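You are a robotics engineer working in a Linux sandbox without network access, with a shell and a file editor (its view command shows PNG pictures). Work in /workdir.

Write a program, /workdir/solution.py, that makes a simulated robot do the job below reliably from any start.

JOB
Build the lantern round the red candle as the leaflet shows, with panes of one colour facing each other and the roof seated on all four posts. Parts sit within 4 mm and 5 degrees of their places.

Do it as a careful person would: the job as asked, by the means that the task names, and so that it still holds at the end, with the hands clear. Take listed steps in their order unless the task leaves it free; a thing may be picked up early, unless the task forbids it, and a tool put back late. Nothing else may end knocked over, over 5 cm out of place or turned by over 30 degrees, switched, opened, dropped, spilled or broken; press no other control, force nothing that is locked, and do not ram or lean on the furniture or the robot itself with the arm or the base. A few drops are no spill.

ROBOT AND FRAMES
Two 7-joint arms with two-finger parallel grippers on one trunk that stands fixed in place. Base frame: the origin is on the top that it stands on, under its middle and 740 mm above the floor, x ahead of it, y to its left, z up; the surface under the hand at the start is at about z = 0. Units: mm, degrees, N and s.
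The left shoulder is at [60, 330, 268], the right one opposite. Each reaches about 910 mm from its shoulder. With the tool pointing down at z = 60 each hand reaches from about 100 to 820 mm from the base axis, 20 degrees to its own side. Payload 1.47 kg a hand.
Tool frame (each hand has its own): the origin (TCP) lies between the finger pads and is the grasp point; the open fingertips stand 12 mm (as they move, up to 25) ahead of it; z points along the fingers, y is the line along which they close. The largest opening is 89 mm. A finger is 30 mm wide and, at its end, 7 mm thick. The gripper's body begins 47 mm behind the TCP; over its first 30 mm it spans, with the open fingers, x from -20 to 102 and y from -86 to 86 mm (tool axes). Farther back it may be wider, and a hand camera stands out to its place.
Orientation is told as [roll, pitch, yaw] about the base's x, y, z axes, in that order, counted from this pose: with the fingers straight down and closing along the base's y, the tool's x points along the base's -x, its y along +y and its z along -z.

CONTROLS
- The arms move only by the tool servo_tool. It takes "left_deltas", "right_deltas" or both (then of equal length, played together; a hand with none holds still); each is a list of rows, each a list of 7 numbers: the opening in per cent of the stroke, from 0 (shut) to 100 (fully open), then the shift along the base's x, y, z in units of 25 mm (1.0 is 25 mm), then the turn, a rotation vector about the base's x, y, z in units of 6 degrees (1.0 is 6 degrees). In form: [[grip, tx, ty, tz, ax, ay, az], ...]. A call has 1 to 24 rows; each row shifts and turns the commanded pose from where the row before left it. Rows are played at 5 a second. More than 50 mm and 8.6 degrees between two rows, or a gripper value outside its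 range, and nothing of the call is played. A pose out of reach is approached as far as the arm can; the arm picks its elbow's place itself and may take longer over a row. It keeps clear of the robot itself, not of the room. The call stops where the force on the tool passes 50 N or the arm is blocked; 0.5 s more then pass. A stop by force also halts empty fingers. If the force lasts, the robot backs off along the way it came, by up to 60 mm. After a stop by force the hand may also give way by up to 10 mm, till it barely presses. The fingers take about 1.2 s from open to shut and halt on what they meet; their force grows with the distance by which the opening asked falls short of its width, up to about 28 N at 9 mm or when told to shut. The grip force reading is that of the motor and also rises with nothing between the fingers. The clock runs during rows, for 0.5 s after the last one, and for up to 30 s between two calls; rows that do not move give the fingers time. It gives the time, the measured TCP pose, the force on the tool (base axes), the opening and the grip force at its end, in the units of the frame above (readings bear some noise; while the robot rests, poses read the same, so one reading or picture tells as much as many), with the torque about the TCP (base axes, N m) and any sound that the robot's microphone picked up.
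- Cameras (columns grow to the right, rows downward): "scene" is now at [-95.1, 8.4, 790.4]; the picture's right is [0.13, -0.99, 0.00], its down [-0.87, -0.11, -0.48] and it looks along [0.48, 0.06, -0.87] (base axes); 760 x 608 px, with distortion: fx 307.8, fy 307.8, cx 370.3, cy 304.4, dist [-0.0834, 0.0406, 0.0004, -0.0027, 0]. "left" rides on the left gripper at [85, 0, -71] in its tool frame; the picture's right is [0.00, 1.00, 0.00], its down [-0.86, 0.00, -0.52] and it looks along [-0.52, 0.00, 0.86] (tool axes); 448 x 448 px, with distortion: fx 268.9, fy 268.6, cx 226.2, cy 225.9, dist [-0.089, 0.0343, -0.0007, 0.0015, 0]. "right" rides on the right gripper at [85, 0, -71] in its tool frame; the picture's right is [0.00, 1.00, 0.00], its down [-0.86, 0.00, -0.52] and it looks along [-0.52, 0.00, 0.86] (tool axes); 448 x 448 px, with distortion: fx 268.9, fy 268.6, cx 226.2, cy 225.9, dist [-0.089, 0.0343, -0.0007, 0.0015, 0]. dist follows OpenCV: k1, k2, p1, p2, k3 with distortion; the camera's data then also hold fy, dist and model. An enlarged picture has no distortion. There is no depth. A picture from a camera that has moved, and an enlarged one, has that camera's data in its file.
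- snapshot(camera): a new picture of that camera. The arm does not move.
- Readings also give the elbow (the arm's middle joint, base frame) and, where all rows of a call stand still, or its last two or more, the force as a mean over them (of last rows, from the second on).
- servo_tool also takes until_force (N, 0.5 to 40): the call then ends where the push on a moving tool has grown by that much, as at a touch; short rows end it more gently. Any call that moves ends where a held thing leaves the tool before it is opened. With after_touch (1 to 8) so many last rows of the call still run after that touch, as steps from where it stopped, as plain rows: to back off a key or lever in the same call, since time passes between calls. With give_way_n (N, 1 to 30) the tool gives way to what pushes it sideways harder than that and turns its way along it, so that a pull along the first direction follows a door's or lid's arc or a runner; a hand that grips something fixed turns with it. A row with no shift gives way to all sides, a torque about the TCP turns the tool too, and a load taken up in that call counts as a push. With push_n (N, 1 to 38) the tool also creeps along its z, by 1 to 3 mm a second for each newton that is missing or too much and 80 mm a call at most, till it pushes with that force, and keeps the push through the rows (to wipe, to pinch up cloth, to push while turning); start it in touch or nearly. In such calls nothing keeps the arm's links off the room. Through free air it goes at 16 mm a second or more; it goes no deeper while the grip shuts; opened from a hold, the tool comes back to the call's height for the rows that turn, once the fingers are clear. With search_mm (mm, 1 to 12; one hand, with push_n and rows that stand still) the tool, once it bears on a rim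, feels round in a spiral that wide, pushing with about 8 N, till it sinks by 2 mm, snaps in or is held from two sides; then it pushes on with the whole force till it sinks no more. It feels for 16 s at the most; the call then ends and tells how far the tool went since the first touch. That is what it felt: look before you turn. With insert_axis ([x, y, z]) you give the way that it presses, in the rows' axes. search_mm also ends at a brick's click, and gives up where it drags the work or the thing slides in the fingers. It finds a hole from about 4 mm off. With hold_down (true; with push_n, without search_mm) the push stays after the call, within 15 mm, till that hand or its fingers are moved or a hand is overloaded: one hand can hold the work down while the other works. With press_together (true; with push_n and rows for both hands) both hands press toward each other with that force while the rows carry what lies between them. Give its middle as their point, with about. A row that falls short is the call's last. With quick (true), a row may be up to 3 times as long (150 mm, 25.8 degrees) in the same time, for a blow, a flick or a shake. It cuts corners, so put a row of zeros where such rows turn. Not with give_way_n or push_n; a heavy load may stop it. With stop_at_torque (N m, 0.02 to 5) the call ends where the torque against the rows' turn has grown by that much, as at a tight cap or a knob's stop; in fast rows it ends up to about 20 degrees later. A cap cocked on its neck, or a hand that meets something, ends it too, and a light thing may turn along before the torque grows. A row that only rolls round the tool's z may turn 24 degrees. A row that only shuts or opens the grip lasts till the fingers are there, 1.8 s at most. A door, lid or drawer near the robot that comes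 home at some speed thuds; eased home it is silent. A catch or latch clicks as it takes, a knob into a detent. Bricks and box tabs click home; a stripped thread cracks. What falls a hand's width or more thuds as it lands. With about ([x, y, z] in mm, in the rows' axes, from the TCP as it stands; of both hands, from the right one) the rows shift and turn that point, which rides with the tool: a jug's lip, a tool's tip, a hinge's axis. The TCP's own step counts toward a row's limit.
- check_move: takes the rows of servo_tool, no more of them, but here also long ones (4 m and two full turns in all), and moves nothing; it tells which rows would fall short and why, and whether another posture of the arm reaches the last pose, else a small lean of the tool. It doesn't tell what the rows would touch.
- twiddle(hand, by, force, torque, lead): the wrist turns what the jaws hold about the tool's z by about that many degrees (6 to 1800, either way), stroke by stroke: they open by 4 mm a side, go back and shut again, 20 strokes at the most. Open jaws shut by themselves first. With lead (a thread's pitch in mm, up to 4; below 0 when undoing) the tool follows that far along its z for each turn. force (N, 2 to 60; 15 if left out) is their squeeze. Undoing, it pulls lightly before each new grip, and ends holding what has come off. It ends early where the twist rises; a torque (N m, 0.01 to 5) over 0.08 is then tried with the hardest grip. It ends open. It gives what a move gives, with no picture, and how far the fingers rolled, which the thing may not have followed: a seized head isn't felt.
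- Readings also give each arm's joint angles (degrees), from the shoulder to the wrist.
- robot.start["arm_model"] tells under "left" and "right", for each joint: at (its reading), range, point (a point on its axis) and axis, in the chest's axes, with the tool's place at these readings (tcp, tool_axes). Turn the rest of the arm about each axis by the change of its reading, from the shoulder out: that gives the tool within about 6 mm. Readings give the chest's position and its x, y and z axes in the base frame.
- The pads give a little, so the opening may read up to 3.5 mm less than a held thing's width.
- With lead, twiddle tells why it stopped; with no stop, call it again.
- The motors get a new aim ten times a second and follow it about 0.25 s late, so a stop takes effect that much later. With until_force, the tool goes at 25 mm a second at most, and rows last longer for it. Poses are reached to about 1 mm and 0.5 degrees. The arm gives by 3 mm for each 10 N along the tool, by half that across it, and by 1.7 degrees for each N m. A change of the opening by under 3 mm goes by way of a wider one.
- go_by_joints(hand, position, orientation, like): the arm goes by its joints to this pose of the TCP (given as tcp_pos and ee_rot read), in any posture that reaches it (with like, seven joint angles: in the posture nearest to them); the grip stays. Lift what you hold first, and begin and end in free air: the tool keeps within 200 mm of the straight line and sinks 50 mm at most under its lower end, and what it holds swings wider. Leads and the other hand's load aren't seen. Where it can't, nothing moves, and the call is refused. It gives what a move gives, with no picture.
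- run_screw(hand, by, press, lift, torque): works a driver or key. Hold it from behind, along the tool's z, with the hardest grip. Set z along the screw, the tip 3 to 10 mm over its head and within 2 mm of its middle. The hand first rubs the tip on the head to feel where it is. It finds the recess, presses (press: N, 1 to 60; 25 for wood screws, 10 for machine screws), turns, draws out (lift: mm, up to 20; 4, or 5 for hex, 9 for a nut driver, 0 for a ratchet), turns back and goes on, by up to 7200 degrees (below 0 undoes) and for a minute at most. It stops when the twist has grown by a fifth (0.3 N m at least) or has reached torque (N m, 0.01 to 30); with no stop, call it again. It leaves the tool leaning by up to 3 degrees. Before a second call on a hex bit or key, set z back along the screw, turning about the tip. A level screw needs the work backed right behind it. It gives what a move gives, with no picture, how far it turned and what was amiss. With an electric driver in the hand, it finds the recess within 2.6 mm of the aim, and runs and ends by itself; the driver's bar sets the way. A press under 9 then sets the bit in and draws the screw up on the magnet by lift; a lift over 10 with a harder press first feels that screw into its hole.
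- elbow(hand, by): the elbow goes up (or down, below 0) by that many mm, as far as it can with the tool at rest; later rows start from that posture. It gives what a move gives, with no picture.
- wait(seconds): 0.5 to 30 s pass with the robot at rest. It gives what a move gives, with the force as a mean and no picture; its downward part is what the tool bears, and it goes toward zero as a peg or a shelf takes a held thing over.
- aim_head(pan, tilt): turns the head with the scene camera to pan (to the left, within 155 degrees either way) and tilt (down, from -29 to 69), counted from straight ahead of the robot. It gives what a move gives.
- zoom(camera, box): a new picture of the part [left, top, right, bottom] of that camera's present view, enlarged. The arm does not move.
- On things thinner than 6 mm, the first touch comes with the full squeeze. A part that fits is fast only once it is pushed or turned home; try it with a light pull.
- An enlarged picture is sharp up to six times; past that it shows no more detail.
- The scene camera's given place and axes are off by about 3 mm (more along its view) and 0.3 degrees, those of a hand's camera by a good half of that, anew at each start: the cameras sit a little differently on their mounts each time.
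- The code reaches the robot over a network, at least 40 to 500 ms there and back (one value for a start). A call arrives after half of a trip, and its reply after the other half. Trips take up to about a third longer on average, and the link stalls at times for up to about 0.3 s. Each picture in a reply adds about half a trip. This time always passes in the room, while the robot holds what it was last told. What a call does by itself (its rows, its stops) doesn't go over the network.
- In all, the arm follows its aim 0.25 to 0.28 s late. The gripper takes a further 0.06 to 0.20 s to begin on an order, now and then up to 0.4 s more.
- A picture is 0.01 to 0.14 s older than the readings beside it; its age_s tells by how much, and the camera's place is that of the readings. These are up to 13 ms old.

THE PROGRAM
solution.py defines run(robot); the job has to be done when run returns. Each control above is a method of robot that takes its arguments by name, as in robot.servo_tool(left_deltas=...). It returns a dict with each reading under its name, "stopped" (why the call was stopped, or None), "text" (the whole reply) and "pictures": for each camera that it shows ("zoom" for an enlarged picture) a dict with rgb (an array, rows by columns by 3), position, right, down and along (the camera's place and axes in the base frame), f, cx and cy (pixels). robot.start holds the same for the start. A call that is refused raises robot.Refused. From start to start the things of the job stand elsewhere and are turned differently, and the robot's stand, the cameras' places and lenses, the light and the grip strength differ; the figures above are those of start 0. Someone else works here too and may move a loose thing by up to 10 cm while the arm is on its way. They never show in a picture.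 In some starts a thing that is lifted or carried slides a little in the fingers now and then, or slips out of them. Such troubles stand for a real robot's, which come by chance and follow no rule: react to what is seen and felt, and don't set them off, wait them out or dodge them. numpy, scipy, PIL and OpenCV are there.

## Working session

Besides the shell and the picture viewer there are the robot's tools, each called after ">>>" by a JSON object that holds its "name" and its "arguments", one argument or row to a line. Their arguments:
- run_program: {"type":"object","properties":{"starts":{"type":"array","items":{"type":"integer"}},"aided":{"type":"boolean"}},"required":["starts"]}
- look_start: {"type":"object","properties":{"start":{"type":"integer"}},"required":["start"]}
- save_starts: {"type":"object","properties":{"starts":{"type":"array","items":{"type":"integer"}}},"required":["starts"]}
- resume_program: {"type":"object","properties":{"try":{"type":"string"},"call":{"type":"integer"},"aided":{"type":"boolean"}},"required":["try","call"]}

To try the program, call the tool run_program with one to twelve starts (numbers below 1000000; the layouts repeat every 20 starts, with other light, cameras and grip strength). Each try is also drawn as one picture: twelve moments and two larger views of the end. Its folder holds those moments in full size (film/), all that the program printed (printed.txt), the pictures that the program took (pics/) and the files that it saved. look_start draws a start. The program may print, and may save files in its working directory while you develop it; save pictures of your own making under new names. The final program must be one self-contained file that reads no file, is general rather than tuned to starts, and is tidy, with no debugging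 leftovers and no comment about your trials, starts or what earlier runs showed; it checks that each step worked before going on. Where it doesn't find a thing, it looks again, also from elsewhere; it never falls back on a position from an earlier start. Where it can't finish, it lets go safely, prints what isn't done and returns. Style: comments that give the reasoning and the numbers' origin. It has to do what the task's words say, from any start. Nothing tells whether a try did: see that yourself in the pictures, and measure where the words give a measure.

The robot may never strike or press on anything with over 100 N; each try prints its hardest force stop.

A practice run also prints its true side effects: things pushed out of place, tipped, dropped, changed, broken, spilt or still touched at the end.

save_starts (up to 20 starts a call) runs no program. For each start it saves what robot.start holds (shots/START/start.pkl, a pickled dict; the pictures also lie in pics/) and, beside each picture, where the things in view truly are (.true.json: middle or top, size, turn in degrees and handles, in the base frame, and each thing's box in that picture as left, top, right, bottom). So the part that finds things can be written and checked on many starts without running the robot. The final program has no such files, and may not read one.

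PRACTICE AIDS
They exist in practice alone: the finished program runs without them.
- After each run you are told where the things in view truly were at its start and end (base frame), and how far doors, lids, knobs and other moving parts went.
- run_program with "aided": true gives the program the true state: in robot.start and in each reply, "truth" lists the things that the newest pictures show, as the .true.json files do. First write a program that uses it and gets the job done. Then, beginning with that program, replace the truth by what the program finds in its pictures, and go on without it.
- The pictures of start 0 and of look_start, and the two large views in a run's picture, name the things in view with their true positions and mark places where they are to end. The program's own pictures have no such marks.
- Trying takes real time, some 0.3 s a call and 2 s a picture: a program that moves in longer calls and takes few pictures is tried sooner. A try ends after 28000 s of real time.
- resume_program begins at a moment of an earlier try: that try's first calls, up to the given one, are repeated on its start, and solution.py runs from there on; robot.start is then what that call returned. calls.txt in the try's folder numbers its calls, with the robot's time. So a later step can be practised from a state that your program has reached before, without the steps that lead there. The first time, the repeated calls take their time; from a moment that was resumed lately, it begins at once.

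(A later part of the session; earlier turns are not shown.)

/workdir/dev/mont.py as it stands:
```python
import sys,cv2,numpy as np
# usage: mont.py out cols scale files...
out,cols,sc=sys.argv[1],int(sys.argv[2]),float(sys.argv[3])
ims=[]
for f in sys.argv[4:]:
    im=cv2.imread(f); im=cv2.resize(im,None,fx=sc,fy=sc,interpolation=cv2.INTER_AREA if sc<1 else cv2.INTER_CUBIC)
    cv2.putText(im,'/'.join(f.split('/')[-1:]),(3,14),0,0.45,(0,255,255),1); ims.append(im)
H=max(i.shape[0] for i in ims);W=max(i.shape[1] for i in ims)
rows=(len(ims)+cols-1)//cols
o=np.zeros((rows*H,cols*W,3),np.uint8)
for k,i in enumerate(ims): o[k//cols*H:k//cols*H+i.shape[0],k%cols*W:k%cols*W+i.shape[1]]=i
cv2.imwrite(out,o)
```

```bash
cd /workdir; cat > dev/exp.py <<'E'
import numpy as np
from scipy.spatial.transform import Rotation as Rot
np.set_printoptions(precision=1,suppress=True,linewidth=160)
class X:
    def __init__(s,robot):
        s.r=robot;st=robot.start;s.T={}
        for t in st['truth']: s.T.setdefault(t['name'],[]).append(t)
        s.cur={h:[np.array(st[h+'_tcp_pos'],float),Rot.from_euler('xyz',st[h+'_ee_rot'],degrees=True)] for h in('left','right')}
        s.G={'left':100,'right':100}
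    def mv(s,h,p,rpy,g=None,k=1,step=40,say=False,**kw):
        if g is not None: s.G[h]=g
        for i in range(k):
            p=np.array(p,float);R=Rot.from_euler('xyz',rpy,degrees=True)
            d=p-s.cur[h][0];w=np.degrees((R*s.cur[h][1].inv()).as_rotvec())
            if i or np.linalg.norm(w)<.6: w*=0
            n=min(24,int(max(np.linalg.norm(d)/step,np.linalg.norm(w)/8))+1)
            r=s.r.servo_tool(**{h+'_deltas':[[s.G[h],*(d/25/n),*(w/6/n)]]*n},**kw)
            s.cur[h]=[np.array(r[h+'_tcp_pos']),Rot.from_euler('xyz',r[h+'_ee_rot'],degrees=True)]
            if say or r['stopped']: print(h[0],r['t'],s.cur[h][0],'err',s.cur[h][0]-p,r[h+'_gripper_width'],r[h+'_contact_force'],r['stopped'])
        return r
    def grip(s,h,g):
        s.G[h]=g;r=s.r.servo_tool(**{h+'_deltas':[[g,0,0,0,0,0,0]]*4})
        print('grip',g,r[h+'_tcp_pos'],r[h+'_gripper_width'],r[h+'_finger_force'],r[h+'_mean force']);return r
    def chk(s,h,poses):
        p,R=s.cur[h];rows=[]
        for q,yaw in poses:
            rows.append([100,*((np.array(q)-p)/25),0,0,yaw/6]);p=np.array(q)
        r=s.r.check_move(**{h+'_deltas':rows});print('CHK',h,poses,{k:v for k,v in r.items()})
E
cat dev/exp.py > solution.py; cat >> solution.py <<'E'
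def run(robot):
    x=X(robot);T=x.T;mv=x.mv
    x.chk('left',[([400,0,250],0)])
    x.chk('left',[([400,0,250],-120)])
    x.chk('left',[([81,148,300],90),([81,148,150],0)])
    x.chk('left',[([0,0,300],90),([0,0,150],0)])
    x.chk('left',[([360,-150,340],0)])
    x.chk('left',[([900,300,340],0)])
    q=np.array(T['lantern roof'][0]['centre'])
    mv('left',[330,330,330],[0,0,0]);mv('right',[q[0],q[1],260],[0,0,-20]);robot.snapshot(camera='right')
    mv('right',[q[0],q[1],130],[0,0,-20],g=60);robot.zoom(camera='right',box=[80,20,368,308])
    mv('right',[q[0],q[1],68],[0,0,-20],k=2);x.grip('right',60);x.grip('right',0);robot.snapshot(camera='right')
    mv('right',[q[0],q[1],330],[0,0,-20]);x.grip('right',0);robot.snapshot(camera='right')
    mv('right',[300,-100,330],[0,0,-20]);mv('right',[300,-100,330],[0,0,0])
    mv('left',[300,170,300],[0,0,-0]);mv('left',[300,170,300],[-50,0,0]);robot.snapshot(camera='left')
    mv('right',[300,-100,330],[60,0,0]);robot.snapshot(camera='left');robot.zoom(camera='left',box=[100,100,350,350])
    mv('left',[330,330,330],[0,0,0]);mv('right',[300,-100,330],[0,0,0]);mv('right',[300,0,400],[0,80,0]);robot.snapshot(camera='scene')
    mv('right',[300,0,400],[0,120,0],say=True);robot.snapshot(camera='scene');robot.zoom(camera='scene',box=[290,200,450,360])
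    mv('right',[300,0,400],[0,0,0]);mv('right',[q[0],q[1],300],[0,0,-20]);mv('right',[q[0],q[1],80],[0,0,-20]);mv('right',[q[0],q[1],60],[0,0,-20],step=1,until_force=3,say=True);x.grip('right',60)
    mv('right',[q[0],q[1],300],[0,0,-20])
    q=np.array(T['frosted pane'][0]['centre'])
    mv('right',[q[0],q[1],220],[0,0,5],g=28);robot.zoom(camera='right',box=[126,80,326,280])
    mv('right',[q[0],q[1]+1,128],[0,0,5],k=3);x.grip('right',0);mv('right',[q[0],q[1]+1,170],[0,0,5],step=5);x.grip('right',0)
    mv('right',[q[0],q[1]+1,300],[0,0,5]);mv('right',[400,-60,300],[0,0,5]);robot.snapshot(camera='right')
    for b in([186,110,266,190],[186,230,266,310],[186,340,266,420]): robot.zoom(camera='right',box=b)
    mv('right',[330,-60,300],[0,0,-60]);robot.snapshot(camera='scene');robot.zoom(camera='scene',box=[360,180,500,320])
E
```

```text
(no output)
```

>>> {"name": "run_program", "arguments": {
  "starts": [2],
  "aided": true
}}

```text
start 2: the program ran to its end; ended at 71 s after 57 calls; force stops 1, the hardest at 50 N; side effects: ln pane1 is still touched; picture: runs/007_start2/film.png
truly, at the start (base frame, mm): lantern foot middle [429.0, 8.0, 12.0], turned -84.0 degrees; pillar candle middle [250.0, -118.0, 40.0], turned 34.0 degrees; grooved post middle [346.0, 389.0, 83.0], turned 98.0 degrees; grooved post middle [354.0, 335.0, 83.0], turned -172.0 degrees; grooved post middle [362.0, 280.0, 83.0], turned 8.0 degrees; grooved post middle [370.0, 226.0, 83.0], turned -172.0 degrees; amber pane middle [451.0, -167.0, 68.0], turned 5.0 degrees; frosted pane middle [455.0, -211.0, 68.0], turned 5.0 degrees; amber pane middle [463.0, -298.0, 68.0], turned 5.0 degrees; frosted pane middle [458.0, -251.0, 68.0], turned 5.0 degrees;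 lantern roof middle [256.0, 90.0, 33.0], turned 70.0 degrees; post block middle [358.0, 308.0, 15.0], turned -82.0 degrees; pane block middle [457.0, -231.0, 15.0], turned -85.0 degrees; leaflet middle [637.0, 0.0, 133.0], turned -90.0 degrees; wooden lid middle [638.0, 420.0, 79.0], turned -96.0 degrees; candle middle [638.0, 420.0, 40.0], turned -96.0 degrees
truly, at the end (base frame, mm): lantern foot middle [429.0, 8.0, 12.0], turned -84.0 degrees; pillar candle middle [250.0, -118.0, 40.0], turned 34.0 degrees; grooved post middle [346.0, 389.0, 83.0], turned 98.0 degrees; grooved post middle [354.0, 335.0, 83.0], turned -172.0 degrees; grooved post middle [362.0, 280.0, 83.0], turned 8.0 degrees; grooved post middle [370.0, 226.0, 83.0], turned -172.0 degrees; amber pane middle [451.0, -167.0, 68.0], turned 5.0 degrees; frosted pane middle [329.0, -61.0, 239.0], turned -60.0 degrees; amber pane middle [462.0, -299.0, 68.0], turned 5.0 degrees; frosted pane middle [458.0, -254.0, 68.0], turned 5.0 degrees; lantern roof middle [254.0, 85.0, 33.0], turned 68.0 degrees; post block middle [358.0, 308.0, 15.0], turned -82.0 degrees; pane block middle [456.0, -232.0, 15.0], turned -85.0 degrees; leaflet middle [637.0, 0.0, 133.0], turned -90.0 degrees; wooden lid middle [638.0, 420.0, 79.0], turned -96.0 degrees; candle middle [638.0, 420.0, 40.0], turned -96.0 degrees
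0.0], 'yaw': -172.0, 'tilt': 0, 'foot_top_z': [8.0, 158.0]}, {'name': 'amber pane', 'centre': [451.0, -167.0, 68.0], 'size': [85.0, 3.0, 120.0], 'yaw': 5.0, 'tilt': 2, 'foot_top_z': [8.0, 128.0]}, {'name': 'frosted pane', 'centre': [455.0, -211.0, 68.0], 'size': [85.0, 3.0, 120.0], 'yaw': 5.0, 'tilt': 2, 'foot_top_z': [8.0, 128.0]}, {'name': 'amber pane', 'centre': [463.0, -298.0, 68.0], 'size': [85.0, 3.0, 120.0], 'yaw': 5.0, 'tilt': 2, 'foot_top_z': [8.0, 128.0]}, {'name': 'frosted pane', 'centre': [458.0, -251.0, 68.0], 'size': [85.0, 3.0, 120.0], 'yaw': 5.0, 'tilt': 2, 'foot_top_z': [8.0, 128.0]}, {'name': 'lantern roof', 'centre': [256.0, 90.0, 33.0], 'size': [132.0, 132.0, 65.0], 'yaw': 70.0, 'tilt': 0, 'foot_top_z': [0.0, 65.0]}, {'name': 'post block', 'centre': [358.0, 308.0, 15.0], 'size': [220.0, 70.0, 30.0], 'yaw': -82.0, 'tilt': 0, 'foot_top_z': [0.0, 30.0]}, {'name': 'pane block', 'centre': [457.0, -231.0, 15.0], 'size': [180.0, 110.0, 30.0], 'yaw': -85.0, 'tilt': 0, 'foot_top_z': [0.0, 30.0]}, {'name': 'leaflet', 'centre': [637.0, 0.0, 133.0], 'size': [420.0, 193.0, 265.0], 'yaw': -90.0, 'tilt': 0, 'foot_top_z': [0.0, 265.0]}, {'name': 'wooden lid', 'centre': [638.0, 420.0, 79.0], 'size': [74.0, 74.0, 17.0], 'yaw': -96.0, 'tilt': 0, 'foot_top_z': [70.0, 87.0]}, {'name': 'candle', 'centre': [638.0, 420.0, 40.0], 'size': [72.0, 72.0, 79.0], 'yaw': -96.0, 'tilt': 0, 'foot_top_z': [0.0, 79.0]}], 'pictures': {}}
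grip 60 [256.5, 90.5, 68.0] 52.9 0.1 [-0.27, 0.26, 0.01]
grip 0 [256.3, 90.2, 68.1] 28.1 28.0 [0.04, -0.13, 0.33]
r 16.5 [257.1  86.2 330.8] err [ 1.1 -3.8  0.8] 0.1 [0.4, 0.0, -0.2] stopped in row 7 (right hand): the held thing left the tool; the commanded pose is now the measured one
grip 0 [257.0, 86.2, 330.4] 0.1 22.1 [-0.12, -0.15, 0.11]
r 38.0 [300.9  -0.  400.4] err [ 0.9 -0.   0.4] 0.1 [-0.4, 0.2, 0.2] None
r 46.0 [253.3  91.4  89.8] err [-2.7  1.4  9.8] 6.2 [0.1, 0.2, 0.2] stopped in row 6 (right hand): the force on the tool passed its limit at 50 N (the readings are from after the stop); the commanded pose is now the measured one
r 47.2 [253.1  90.4  89.3] err [-2.9  0.4 29.3] 0.1 [-0.2, -0.8, -0.2] stopped in row 2 (right hand): the force on the tool changed by as much as was asked; the commanded pose now lies on the row's line, as far along as the tool got
grip 60 [253.1, 91.0, 90.2] 53.7 0.1 [0.13, -0.19, 0.0]
grip 0 [455.1, -210.6, 128.5] 2.6 25.3 [-0.06, 0.95, 0.13]
grip 0 [454.6, -210.9, 170.7] 2.6 24.9 [0.07, 0.02, -0.84]
```

```bash
cd /workdir; head -6 runs/007*/printed.txt; cd runs/007*/pics;  python3 /workdir/dev/mont.py /workdir/dev/a.png 4 0.85 $(for f in $(ls *.png | grep -v ^000); do python3 -c "
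import cv2,sys
if cv2.imread('$f').shape[1]==448: print('$f')"; done);  python3 /workdir/dev/mont.py /workdir/dev/b.png 3 0.65 $(for f in $(ls *.png | grep -v ^000); do python3 -c "
import cv2,sys
if cv2.imread('$f').shape[1]!=448: print('$f')"; done)
```

```text
CHK left [([400, 0, 250], 0)] {'stopped': None, 'text': 'every row is in reach', 'every row is in reach': '', 'truth': [{'name': 'lantern foot', 'centre': [429.0, 8.0, 12.0], 'size': [132.0, 132.0, 24.0], 'yaw': -84.0, 'tilt': 0, 'foot_top_z': [0.0, 24.0]}, {'name': 'pillar candle', 'centre': [250.0, -118.0, 40.0], 'size': [50.0, 50.0, 79.0], 'yaw': 34.0, 'tilt': 0, 'foot_top_z': [0.0, 79.0]}, {'name': 'grooved post', 'centre': [346.0, 389.0, 83.0], 'size': [18.0, 18.0, 150.0], 'yaw': 98.0, 'tilt': 0, 'foot_top_z': [8.0, 158.0]}, {'name': 'grooved post', 'centre': [354.0, 335.0, 83.0], 'size': [18.0, 18.0, 150.0], 'yaw': -172.0, 'tilt': 0, 'foot_top_z': [8.0, 158.0]}, {'name': 'grooved post', 'centre': [362.0, 280.0, 83.0], 'size': [18.0, 18.0, 150.0], 'yaw': 8.0, 'tilt': 0, 'foot_top_z': [8.0, 158.0]}, {'name': 'grooved post', 'centre': [370.0, 226.0, 83.0], 'size': [18.0, 18.0, 150.0], 'yaw': -172.0, 'tilt': 0, 'foot_top_z': [8.0, 158.0]}, {'name': 'amber pane', 'centre': [451.0, -167.0, 68.0], 'size': [85.0, 3.0, 120.0], 'yaw': 5.0, 'tilt': 2, 'foot_top_z': [8.0, 128.0]}, {'name': 'frosted pane', 'centre': [455.0, -211.0, 68.0], 'size': [85.0, 3.0, 120.0], 'yaw': 5.0, 'tilt': 2, 'foot_top_z': [8.0, 128.0]}, {'name': 'amber pane', 'centre': [463.0, -298.0, 68.0], 'size': [85.0, 3.0, 120.0], 'yaw': 5.0, 'tilt': 2, 'foot_top_z': [8.0, 128.0]}, {'name': 'frosted pane', 'centre': [458.0, -251.0, 68.0], 'size': [85.0, 3.0, 120.0], 'yaw': 5.0, 'tilt': 2, 'foot_top_z': [8.0, 128.0]}, {'name': 'lantern roof', 'centre':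 [256.0, 90.0, 33.0], 'size': [132.0, 132.0, 65.0], 'yaw': 70.0, 'tilt': 0, 'foot_top_z': [0.0, 65.0]}, {'name': 'post block', 'centre': [358.0, 308.0, 15.0], 'size': [220.0, 70.0, 30.0], 'yaw': -82.0, 'tilt': 0, 'foot_top_z': [0.0, 30.0]}, {'name': 'pane block', 'centre': [457.0, -231.0, 15.0], 'size': [180.0, 110.0, 30.0], 'yaw': -85.0, 'tilt': 0, 'foot_top_z': [0.0, 30.0]}, {'name': 'leaflet', 'centre': [637.0, 0.0, 133.0], 'size': [420.0, 193.0, 265.0], 'yaw': -90.0, 'tilt': 0, 'foot_top_z': [0.0, 265.0]}, {'name': 'wooden lid', 'centre': [638.0, 420.0, 79.0], 'size': [74.0, 74.0, 17.0], 'yaw': -96.0, 'tilt': 0, 'foot_top_z': [70.0, 87.0]}, {'name': 'candle', 'centre': [638.0, 420.0, 40.0], 'size': [72.0, 72.0, 79.0], 'yaw': -96.0, 'tilt': 0, 'foot_top_z': [0.0, 79.0]}], 'pictures': {}}
CHK left [([400, 0, 250], -120)] {'stopped': None, 'text': 'left hand would fall short: row 1 (row 1: joint 7 at its end (1 is at the shoulder); short by 51.0 mm and 29.0 degrees; another posture of the arm reaches the last pose)', 'left hand would fall short': 'row 1 (row 1: joint 7 at its end (1 is at the shoulder); short by 51.0 mm and 29.0 degrees; another posture of the arm reaches the last pose)', 'truth': [{'name': 'lantern foot', 'centre': [429.0, 8.0, 12.0], 'size': [132.0, 132.0, 24.0], 'yaw': -84.0, 'tilt': 0, 'foot_top_z': [0.0, 24.0]}, {'name': 'pillar candle', 'centre': [250.0, -118.0, 40.0], 'size': [50.0, 50.0, 79.0], 'yaw': 34.0, 'tilt': 0, 'foot_top_z': [0.0, 79.0]}, {'name': 'grooved post', 'centre': [346.0, 389.0, 83.0], 'size': [18.0, 18.0, 150.0], 'yaw': 98.0, 'tilt': 0, 'foot_top_z': [8.0, 158.0]}, {'name': 'grooved post', 'centre': [354.0, 335.0, 83.0], 'size': [18.0, 18.0, 150.0], 'yaw': -172.0, 'tilt': 0, 'foot_top_z': [8.0, 158.0]}, {'name': 'grooved post',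 'centre': [362.0, 280.0, 83.0], 'size': [18.0, 18.0, 150.0], 'yaw': 8.0, 'tilt': 0, 'foot_top_z': [8.0, 158.0]}, {'name': 'grooved post', 'centre': [370.0, 226.0, 83.0], 'size': [18.0, 18.0, 150.0], 'yaw': -172.0, 'tilt': 0, 'foot_top_z': [8.0, 158.0]}, {'name': 'amber pane', 'centre': [451.0, -167.0, 68.0], 'size': [85.0, 3.0, 120.0], 'yaw': 5.0, 'tilt': 2, 'foot_top_z': [8.0, 128.0]}, {'name': 'frosted pane', 'centre': [455.0, -211.0, 68.0], 'size': [85.0, 3.0, 120.0], 'yaw': 5.0, 'tilt': 2, 'foot_top_z': [8.0, 128.0]}, {'name': 'amber pane', 'centre': [463.0, -298.0, 68.0], 'size': [85.0, 3.0, 120.0], 'yaw': 5.0, 'tilt': 2, 'foot_top_z': [8.0, 128.0]}, {'name': 'frosted pane', 'centre': [458.0, -251.0, 68.0], 'size': [85.0, 3.0, 120.0], 'yaw': 5.0, 'tilt': 2, 'foot_top_z': [8.0, 128.0]}, {'name': 'lantern roof', 'centre': [256.0, 90.0, 33.0], 'size': [132.0, 132.0, 65.0], 'yaw': 70.0, 'tilt': 0, 'foot_top_z': [0.0, 65.0]}, {'name': 'post block', 'centre': [358.0, 308.0, 15.0], 'size': [220.0, 70.0, 30.0], 'yaw': -82.0, 'tilt': 0, 'foot_top_z': [0.0, 30.0]}, {'name': 'pane block', 'centre': [457.0, -231.0, 15.0], 'size': [180.0, 110.0, 30.0], 'yaw': -85.0, 'tilt': 0, 'foot_top_z': [0.0, 30.0]}, {'name': 'leaflet', 'centre': [637.0, 0.0, 133.0], 'size': [420.0, 193.0, 265.0], 'yaw': -90.0, 'tilt': 0, 'foot_top_z': [0.0, 265.0]}, {'name': 'wooden lid', 'centre': [638.0, 420.0, 79.0], 'size': [74.0, 74.0, 17.0], 'yaw': -96.0, 'tilt': 0, 'foot_top_z': [70.0, 87.0]}, {'name': 'candle', 'centre': [638.0, 420.0, 40.0], 'size': [72.0, 72.0, 79.0], 'yaw': -96.0, 'tilt': 0, 'foot_top_z': [0.0, 79.0]}], 'pictures': {}}
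CHK left [([81, 148, 300], 90), ([81, 148, 150], 0)] {'stopped': None, 'text': 'every row is in reach', 'every row is in reach': '', 'truth': [{'name': 'lantern foot', 'centre': [429.0, 8.0, 12.0], 'size': [132.0, 132.0, 24.0], 'yaw': -84.0, 'tilt': 0, 'foot_top_z': [0.0, 24.0]}, {'name': 'pillar candle', 'centre': [250.0, -118.0, 40.0], 'size': [50.0, 50.0, 79.0], 'yaw': 34.0, 'tilt': 0, 'foot_top_z': [0.0, 79.0]}, {'name': 'grooved post', 'centre': [346.0, 389.0, 83.0], 'size': [18.0, 18.0, 150.0], 'yaw': 98.0, 'tilt': 0, 'foot_top_z': [8.0, 158.0]}, {'name': 'grooved post', 'centre': [354.0, 335.0, 83.0], 'size': [18.0, 18.0, 150.0], 'yaw': -172.0, 'tilt': 0, 'foot_top_z': [8.0, 158.0]}, {'name': 'grooved post', 'centre': [362.0, 280.0, 83.0], 'size': [18.0, 18.0, 150.0], 'yaw': 8.0, 'tilt': 0, 'foot_top_z': [8.0, 158.0]}, {'name': 'grooved post', 'centre': [370.0, 226.0, 83.0], 'size': [18.0, 18.0, 150.0], 'yaw': -172.0, 'tilt': 0, 'foot_top_z': [8.0, 158.0]}, {'name': 'amber pane', 'centre': [451.0, -167.0, 68.0], 'size': [85.0, 3.0, 120.0], 'yaw': 5.0, 'tilt': 2, 'foot_top_z': [8.0, 128.0]}, {'name': 'frosted pane', 'centre': [455.0, -211.0, 68.0], 'size': [85.0, 3.0, 120.0], 'yaw': 5.0, 'tilt': 2, 'foot_top_z': [8.0, 128.0]}, {'name': 'amber pane', 'centre': [463.0, -298.0, 68.0], 'size': [85.0, 3.0, 120.0], 'yaw': 5.0, 'tilt': 2, 'foot_top_z': [8.0, 128.0]}, {'name': 'frosted pane', 'centre': [458.0, -251.0, 68.0], 'size': [85.0, 3.0, 120.0], 'yaw': 5.0, 'tilt': 2, 'foot_top_z': [8.0, 128.0]}, {'name': 'lantern roof', 'centre': [256.0, 90.0, 33.0], 'size': [132.0, 132.0, 65.0], 'yaw': 70.0, 'tilt': 0, 'foot_top_z': [0.0, 65.0]}, {'name': 'post block', 'centre': [358.0, 308.0, 15.0], 'size': [220.0, 70.0, 30.0], 'yaw': -82.0, 'tilt': 0, 'foot_top_z': [0.0, 30.0]},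 {'name': 'pane block', 'centre': [457.0, -231.0, 15.0], 'size': [180.0, 110.0, 30.0], 'yaw': -85.0, 'tilt': 0, 'foot_top_z': [0.0, 30.0]}, {'name': 'leaflet', 'centre': [637.0, 0.0, 133.0], 'size': [420.0, 193.0, 265.0], 'yaw': -90.0, 'tilt': 0, 'foot_top_z': [0.0, 265.0]}, {'name': 'wooden lid', 'centre': [638.0, 420.0, 79.0], 'size': [74.0, 74.0, 17.0], 'yaw': -96.0, 'tilt': 0, 'foot_top_z': [70.0, 87.0]}, {'name': 'candle', 'centre': [638.0, 420.0, 40.0], 'size': [72.0, 72.0, 79.0], 'yaw': -96.0, 'tilt': 0, 'foot_top_z': [0.0, 79.0]}], 'pictures': {}}
CHK left [([0, 0, 300], 90), ([0, 0, 150], 0)] {'stopped': None, 'text': "left hand would fall short: row 1, 2 (row 1: the arm would meet the robot's body; short by 31.0 mm and 6.0 degrees; no clear posture reaches the last pose from here)", 'left hand would fall short': "row 1, 2 (row 1: the arm would meet the robot's body; short by 31.0 mm and 6.0 degrees; no clear posture reaches the last pose from here)", 'truth': [{'name': 'lantern foot', 'centre': [429.0, 8.0, 12.0], 'size': [132.0, 132.0, 24.0], 'yaw': -84.0, 'tilt': 0, 'foot_top_z': [0.0, 24.0]}, {'name': 'pillar candle', 'centre': [250.0, -118.0, 40.0], 'size': [50.0, 50.0, 79.0], 'yaw': 34.0, 'tilt': 0, 'foot_top_z': [0.0, 79.0]}, {'name': 'grooved post', 'centre': [346.0, 389.0, 83.0], 'size': [18.0, 18.0, 150.0], 'yaw': 98.0, 'tilt': 0, 'foot_top_z': [8.0, 158.0]}, {'name': 'grooved post', 'centre': [354.0, 335.0, 83.0], 'size': [18.0, 18.0, 150.0], 'yaw': -172.0, 'tilt': 0, 'foot_top_z': [8.0, 158.0]}, {'name': 'grooved post', 'centre': [362.0, 280.0, 83.0], 'size': [18.0, 18.0, 150.0], 'yaw': 8.0, 'tilt': 0, 'foot_top_z': [8.0, 158.0]}, {'name': 'grooved post', 'centre': [370.0, 226.0, 83.0], 'size': [18.0, 18.0, 150.0], 'yaw': -172.0, 'tilt': 0, 'foot_top_z':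 [8.0, 158.0]}, {'name': 'amber pane', 'centre': [451.0, -167.0, 68.0], 'size': [85.0, 3.0, 120.0], 'yaw': 5.0, 'tilt': 2, 'foot_top_z': [8.0, 128.0]}, {'name': 'frosted pane', 'centre': [455.0, -211.0, 68.0], 'size': [85.0, 3.0, 120.0], 'yaw': 5.0, 'tilt': 2, 'foot_top_z': [8.0, 128.0]}, {'name': 'amber pane', 'centre': [463.0, -298.0, 68.0], 'size': [85.0, 3.0, 120.0], 'yaw': 5.0, 'tilt': 2, 'foot_top_z': [8.0, 128.0]}, {'name': 'frosted pane', 'centre': [458.0, -251.0, 68.0], 'size': [85.0, 3.0, 120.0], 'yaw': 5.0, 'tilt': 2, 'foot_top_z': [8.0, 128.0]}, {'name': 'lantern roof', 'centre': [256.0, 90.0, 33.0], 'size': [132.0, 132.0, 65.0], 'yaw': 70.0, 'tilt': 0, 'foot_top_z': [0.0, 65.0]}, {'name': 'post block', 'centre': [358.0, 308.0, 15.0], 'size': [220.0, 70.0, 30.0], 'yaw': -82.0, 'tilt': 0, 'foot_top_z': [0.0, 30.0]}, {'name': 'pane block', 'centre': [457.0, -231.0, 15.0], 'size': [180.0, 110.0, 30.0], 'yaw': -85.0, 'tilt': 0, 'foot_top_z': [0.0, 30.0]}, {'name': 'leaflet', 'centre': [637.0, 0.0, 133.0], 'size': [420.0, 193.0, 265.0], 'yaw': -90.0, 'tilt': 0, 'foot_top_z': [0.0, 265.0]}, {'name': 'wooden lid', 'centre': [638.0, 420.0, 79.0], 'size': [74.0, 74.0, 17.0], 'yaw': -96.0, 'tilt': 0, 'foot_top_z': [70.0, 87.0]}, {'name': 'candle', 'centre': [638.0, 420.0, 40.0], 'size': [72.0, 72.0, 79.0], 'yaw': -96.0, 'tilt': 0, 'foot_top_z': [0.0, 79.0]}], 'pictures': {}}
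CHK left [([360, -150, 340], 0)] {'stopped': None, 'text': 'left hand would fall short: row 1 (row 1: the arm would meet the other arm; short by 93.0 mm and 0.0 degrees; no clear posture reaches the last pose from here; it does with the tool turned by [-30.0, 0.0, 0.0] degrees about the base axes)', 'left hand would fall short': 'row 1 (row 1: the arm would meet the other arm; short by 93.0 mm and 0.0 degrees; no clear posture reaches the last pose from here; it does with the tool turned by [-30.0, 0.0, 0.0] degrees about the base axes)', 'truth': [{'name': 'lantern foot', 'centre': [429.0, 8.0, 12.0], 'size': [132.0, 132.0, 24.0], 'yaw': -84.0, 'tilt': 0, 'foot_top_z': [0.0, 24.0]}, {'name': 'pillar candle', 'centre': [250.0, -118.0, 40.0], 'size': [50.0, 50.0, 79.0], 'yaw': 34.0, 'tilt': 0, 'foot_top_z': [0.0, 79.0]}, {'name': 'grooved post', 'centre': [346.0, 389.0, 83.0], 'size': [18.0, 18.0, 150.0], 'yaw': 98.0, 'tilt': 0, 'foot_top_z': [8.0, 158.0]}, {'name': 'grooved post', 'centre': [354.0, 335.0, 83.0], 'size': [18.0, 18.0, 150.0], 'yaw': -172.0, 'tilt': 0, 'foot_top_z': [8.0, 158.0]}, {'name': 'grooved post', 'centre': [362.0, 280.0, 83.0], 'size': [18.0, 18.0, 150.0], 'yaw': 8.0, 'tilt': 0, 'foot_top_z': [8.0, 158.0]}, {'name': 'grooved post', 'centre': [370.0, 226.0, 83.0], 'size': [18.0, 18.0, 150.0], 'yaw': -172.0, 'tilt': 0, 'foot_top_z': [8.0, 158.0]}, {'name': 'amber pane', 'centre': [451.0, -167.0, 68.0], 'size': [85.0, 3.0, 120.0], 'yaw': 5.0, 'tilt': 2, 'foot_top_z': [8.0, 128.0]}, {'name': 'frosted pane', 'centre': [455.0, -211.0, 68.0], 'size': [85.0, 3.0, 120.0], 'yaw': 5.0, 'tilt': 2, 'foot_top_z': [8.0, 128.0]}, {'name': 'amber pane', 'centre': [463.0, -298.0, 68.0], 'size': [85.0, 3.0, 120.0], 'yaw': 5.0, 'tilt': 2, 'foot_top_z': [8.0, 128.0]},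 {'name': 'frosted pane', 'centre': [458.0, -251.0, 68.0], 'size': [85.0, 3.0, 120.0], 'yaw': 5.0, 'tilt': 2, 'foot_top_z': [8.0, 128.0]}, {'name': 'lantern roof', 'centre': [256.0, 90.0, 33.0], 'size': [132.0, 132.0, 65.0], 'yaw': 70.0, 'tilt': 0, 'foot_top_z': [0.0, 65.0]}, {'name': 'post block', 'centre': [358.0, 308.0, 15.0], 'size': [220.0, 70.0, 30.0], 'yaw': -82.0, 'tilt': 0, 'foot_top_z': [0.0, 30.0]}, {'name': 'pane block', 'centre': [457.0, -231.0, 15.0], 'size': [180.0, 110.0, 30.0], 'yaw': -85.0, 'tilt': 0, 'foot_top_z': [0.0, 30.0]}, {'name': 'leaflet', 'centre': [637.0, 0.0, 133.0], 'size': [420.0, 193.0, 265.0], 'yaw': -90.0, 'tilt': 0, 'foot_top_z': [0.0, 265.0]}, {'name': 'wooden lid', 'centre': [638.0, 420.0, 79.0], 'size': [74.0, 74.0, 17.0], 'yaw': -96.0, 'tilt': 0, 'foot_top_z': [70.0, 87.0]}, {'name': 'candle', 'centre': [638.0, 420.0, 40.0], 'size': [72.0, 72.0, 79.0], 'yaw': -96.0, 'tilt': 0, 'foot_top_z': [0.0, 79.0]}], 'pictures': {}}
CHK left [([900, 300, 340], 0)] {'stopped': None, 'text': 'left hand would fall short: row 1 (row 1: joint 7 at its end (1 is at the shoulder); short by 191.0 mm and 0.0 degrees; no clear posture reaches the last pose from here)', 'left hand would fall short': 'row 1 (row 1: joint 7 at its end (1 is at the shoulder); short by 191.0 mm and 0.0 degrees; no clear posture reaches the last pose from here)', 'truth': [{'name': 'lantern foot', 'centre': [429.0, 8.0, 12.0], 'size': [132.0, 132.0, 24.0], 'yaw': -84.0, 'tilt': 0, 'foot_top_z': [0.0, 24.0]}, {'name': 'pillar candle', 'centre': [250.0, -118.0, 40.0], 'size': [50.0, 50.0, 79.0], 'yaw': 34.0, 'tilt': 0, 'foot_top_z': [0.0, 79.0]}, {'name': 'grooved post', 'centre': [346.0, 389.0, 83.0], 'size': [18.0, 18.0, 150.0], 'yaw': 98.0, 'tilt': 0, 'foot_top_z': [8.0, 158.0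]}, {'name': 'grooved post', 'centre': [354.0, 335.0, 83.0], 'size': [18.0, 18.0, 150.0], 'yaw': -172.0, 'tilt': 0, 'foot_top_z': [8.0, 158.0]}, {'name': 'grooved post', 'centre': [362.0, 280.0, 83.0], 'size': [18.0, 18.0, 150.0], 'yaw': 8.0, 'tilt': 0, 'foot_top_z': [8.0, 158.0]}, {'name': 'grooved post', 'centre': [370.0, 226.0, 83.0], 'size': [18.0, 18.0, 150.0], 'yaw': -172.0, 'tilt': 0, 'foot_top_z': [8.0, 158.0]}, {'name': 'amber pane', 'centre': [451.0, -167.0, 68.0], 'size': [85.0, 3.0, 120.0], 'yaw': 5.0, 'tilt': 2, 'foot_top_z': [8.0, 128.0]}, {'name': 'frosted pane', 'centre': [455.0, -211.0, 68.0], 'size': [85.0, 3.0, 120.0], 'yaw': 5.0, 'tilt': 2, 'foot_top_z': [8.0, 128.0]}, {'name': 'amber pane', 'centre': [463.0, -298.0, 68.0], 'size': [85.0, 3.0, 120.0], 'yaw': 5.0, 'tilt': 2, 'foot_top_z': [8.0, 128.0]}, {'name': 'frosted pane', 'centre': [458.0, -251.0, 68.0], 'size': [85.0, 3.0, 120.0], 'yaw': 5.0, 'tilt': 2, 'foot_top_z': [8.0, 128.0]}, {'name': 'lantern roof', 'centre': [256.0, 90.0, 33.0], 'size': [132.0, 132.0, 65.0], 'yaw': 70.0, 'tilt': 0, 'foot_top_z': [0.0, 65.0]}, {'name': 'post block', 'centre': [358.0, 308.0, 15.0], 'size': [220.0, 70.0, 30.0], 'yaw': -82.0, 'tilt': 0, 'foot_top_z': [0.0, 30.0]}, {'name': 'pane block', 'centre': [457.0, -231.0, 15.0], 'size': [180.0, 110.0, 30.0], 'yaw': -85.0, 'tilt': 0, 'foot_top_z': [0.0, 30.0]}, {'name': 'leaflet', 'centre': [637.0, 0.0, 133.0], 'size': [420.0, 193.0, 265.0], 'yaw': -90.0, 'tilt': 0, 'foot_top_z': [0.0, 265.0]}, {'name': 'wooden lid', 'centre': [638.0, 420.0, 79.0], 'size': [74.0, 74.0, 17.0], 'yaw': -96.0, 'tilt': 0, 'foot_top_z': [70.0, 87.0]}, {'name': 'candle', 'centre': [638.0, 420.0, 40.0], 'size': [72.0, 72.0, 79.0], 'yaw': -96.0, 'tilt': 0, 'foot_top_z': [0.0, 79.0]}], 'pictures':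 {}}
```

View /workdir/dev/a.png

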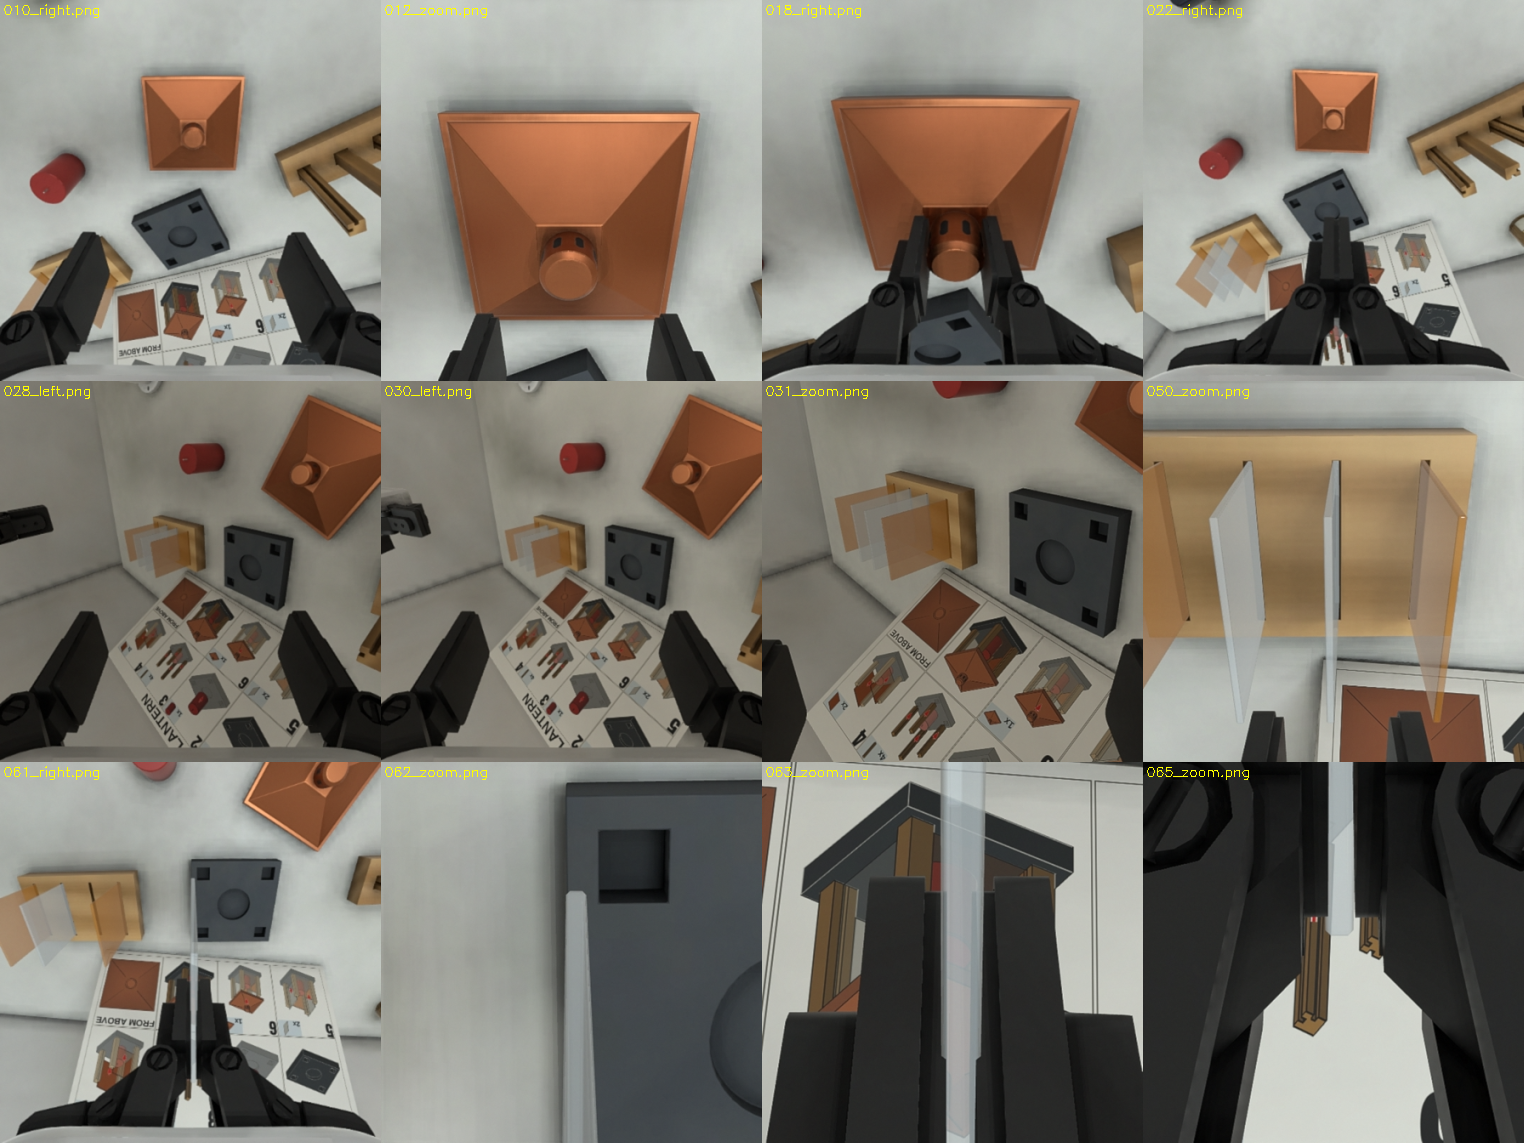

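View /workdir/dev/b.png

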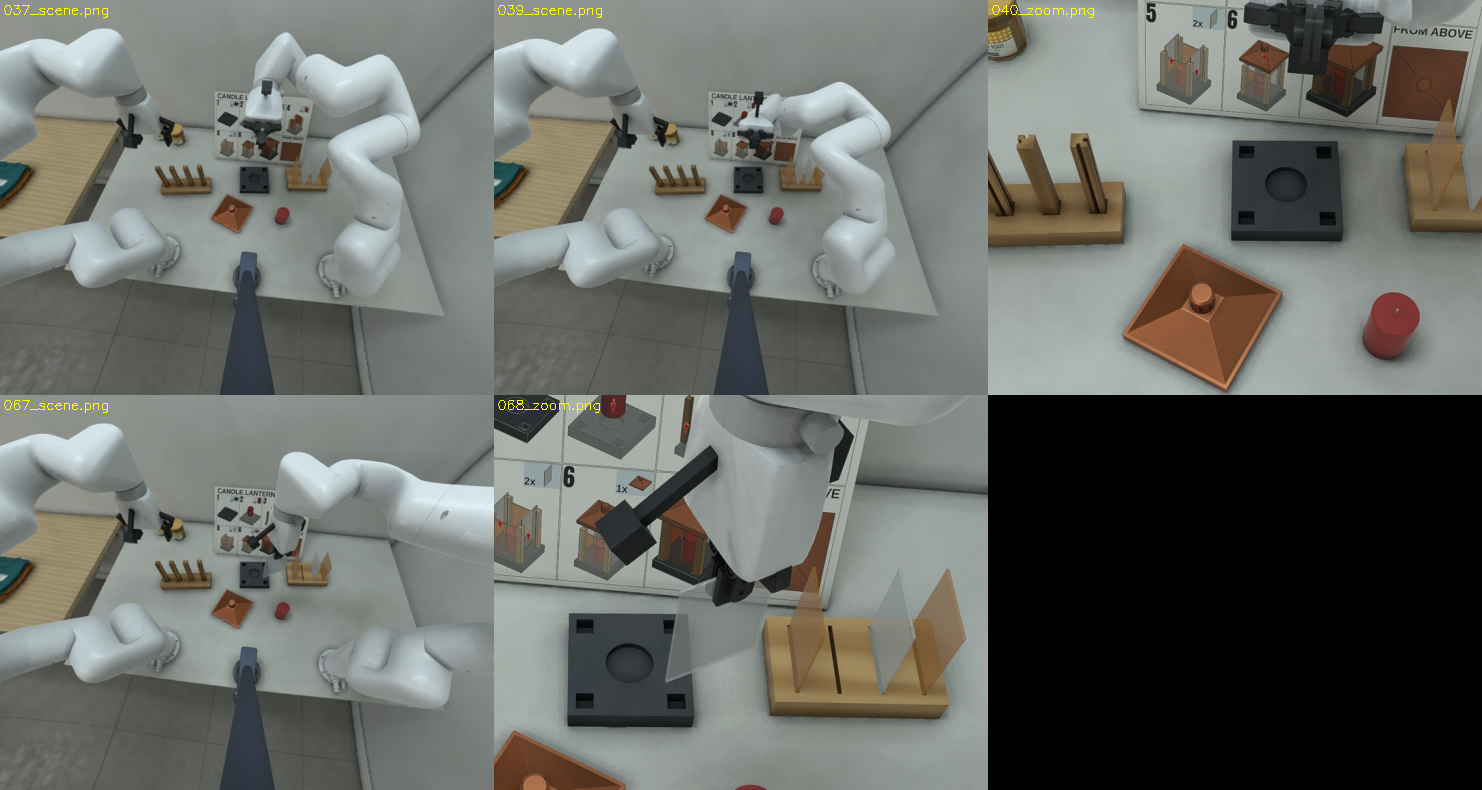

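```bash
cd /workdir
ls runs/007*/film; sed -n 10,20p runs/007*/calls.txt; python3 dev/mont.py dev/a.png 3 0.6 $(ls runs/007*/film/* | sed -n 2,4p)
```

```text
00_0s.png
01_6s.png
02_18s.png
03_25s.png
04_30s.png
05_36s.png
06_38s.png
07_50s.png
08_56s.png
09_62s.png
10_70s.png
11_71s.png
10 7.9 s servo_tool
11 8.1 s zoom
12 9.4 s servo_tool
13 10.3 s servo_tool
14 11.8 s servo_tool
15 13.9 s servo_tool
16 14.0 s snapshot
17 16.5 s servo_tool
18 18.0 s servo_tool
19 18.2 s snapshot
20 19.9 s servo_tool
```

View /workdir/dev/a.png

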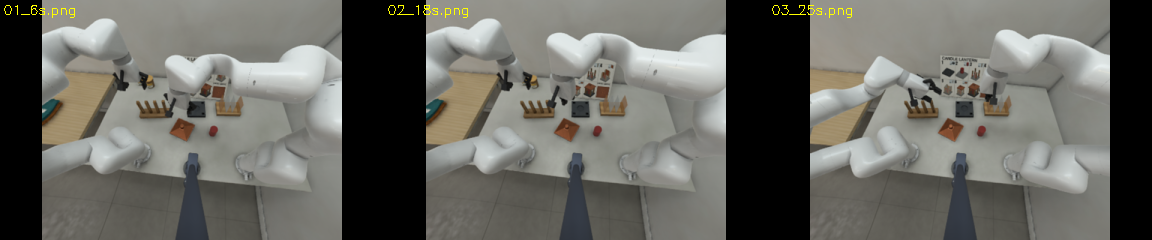

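```bash
cd /workdir; cat dev/exp.py > solution.py; cat >> solution.py <<'E'
def run(robot):
    x=X(robot);T=x.T;mv=x.mv
    q=np.array(T['lantern roof'][0]['centre'])
    def roof():
        r=robot.snapshot(camera='right');return [t for t in r['truth'] if t['name']=='lantern roof'][0]
    mv('left',[330,330,330],[0,0,0]);mv('right',[q[0],q[1],260],[0,0,-20])
    for trial in range(4):
        t=roof();q=np.array(t['centre'])
        mv('right',[q[0],q[1],130],[0,0,-20],g=60)
        t=roof()
        if np.linalg.norm(np.array(t['centre'])-q)>2: print('MOVED',q,t['centre']);q=np.array(t['centre']);mv('right',[q[0],q[1],130],[0,0,-20])
        mv('right',[q[0],q[1],66],[0,0,-20],k=2,until_force=8);x.grip('right',0)
        lost=False
        for z in (76,90,110,140,180,240,330):
            r=mv('right',[q[0],q[1],z],[0,0,-20],step=20);t=roof()
            print(r['t'],z,r['right_gripper_width'],r['right_finger_force'],r['right_contact_force'][2],np.array(t['centre'])-r['right_tcp_pos'],t['yaw'],t['tilt'],[l for l in r['text'].split('\n') if 'sound' in l or 'hear' in l])
            if r['right_gripper_width']<10: lost=True;break
        if not lost: break
        x.G['right']=60
    if lost: return
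    print(x.grip('right',0)['right_mean force'])
    mv('right',[300,-100,330],[0,0,0]);mv('right',[300,0,400],[0,80,0]);mv('right',[300,0,400],[0,115,0],say=True);robot.snapshot(camera='scene');robot.zoom(camera='scene',box=[290,130,450,290])
E
```

```text
(no output)
```

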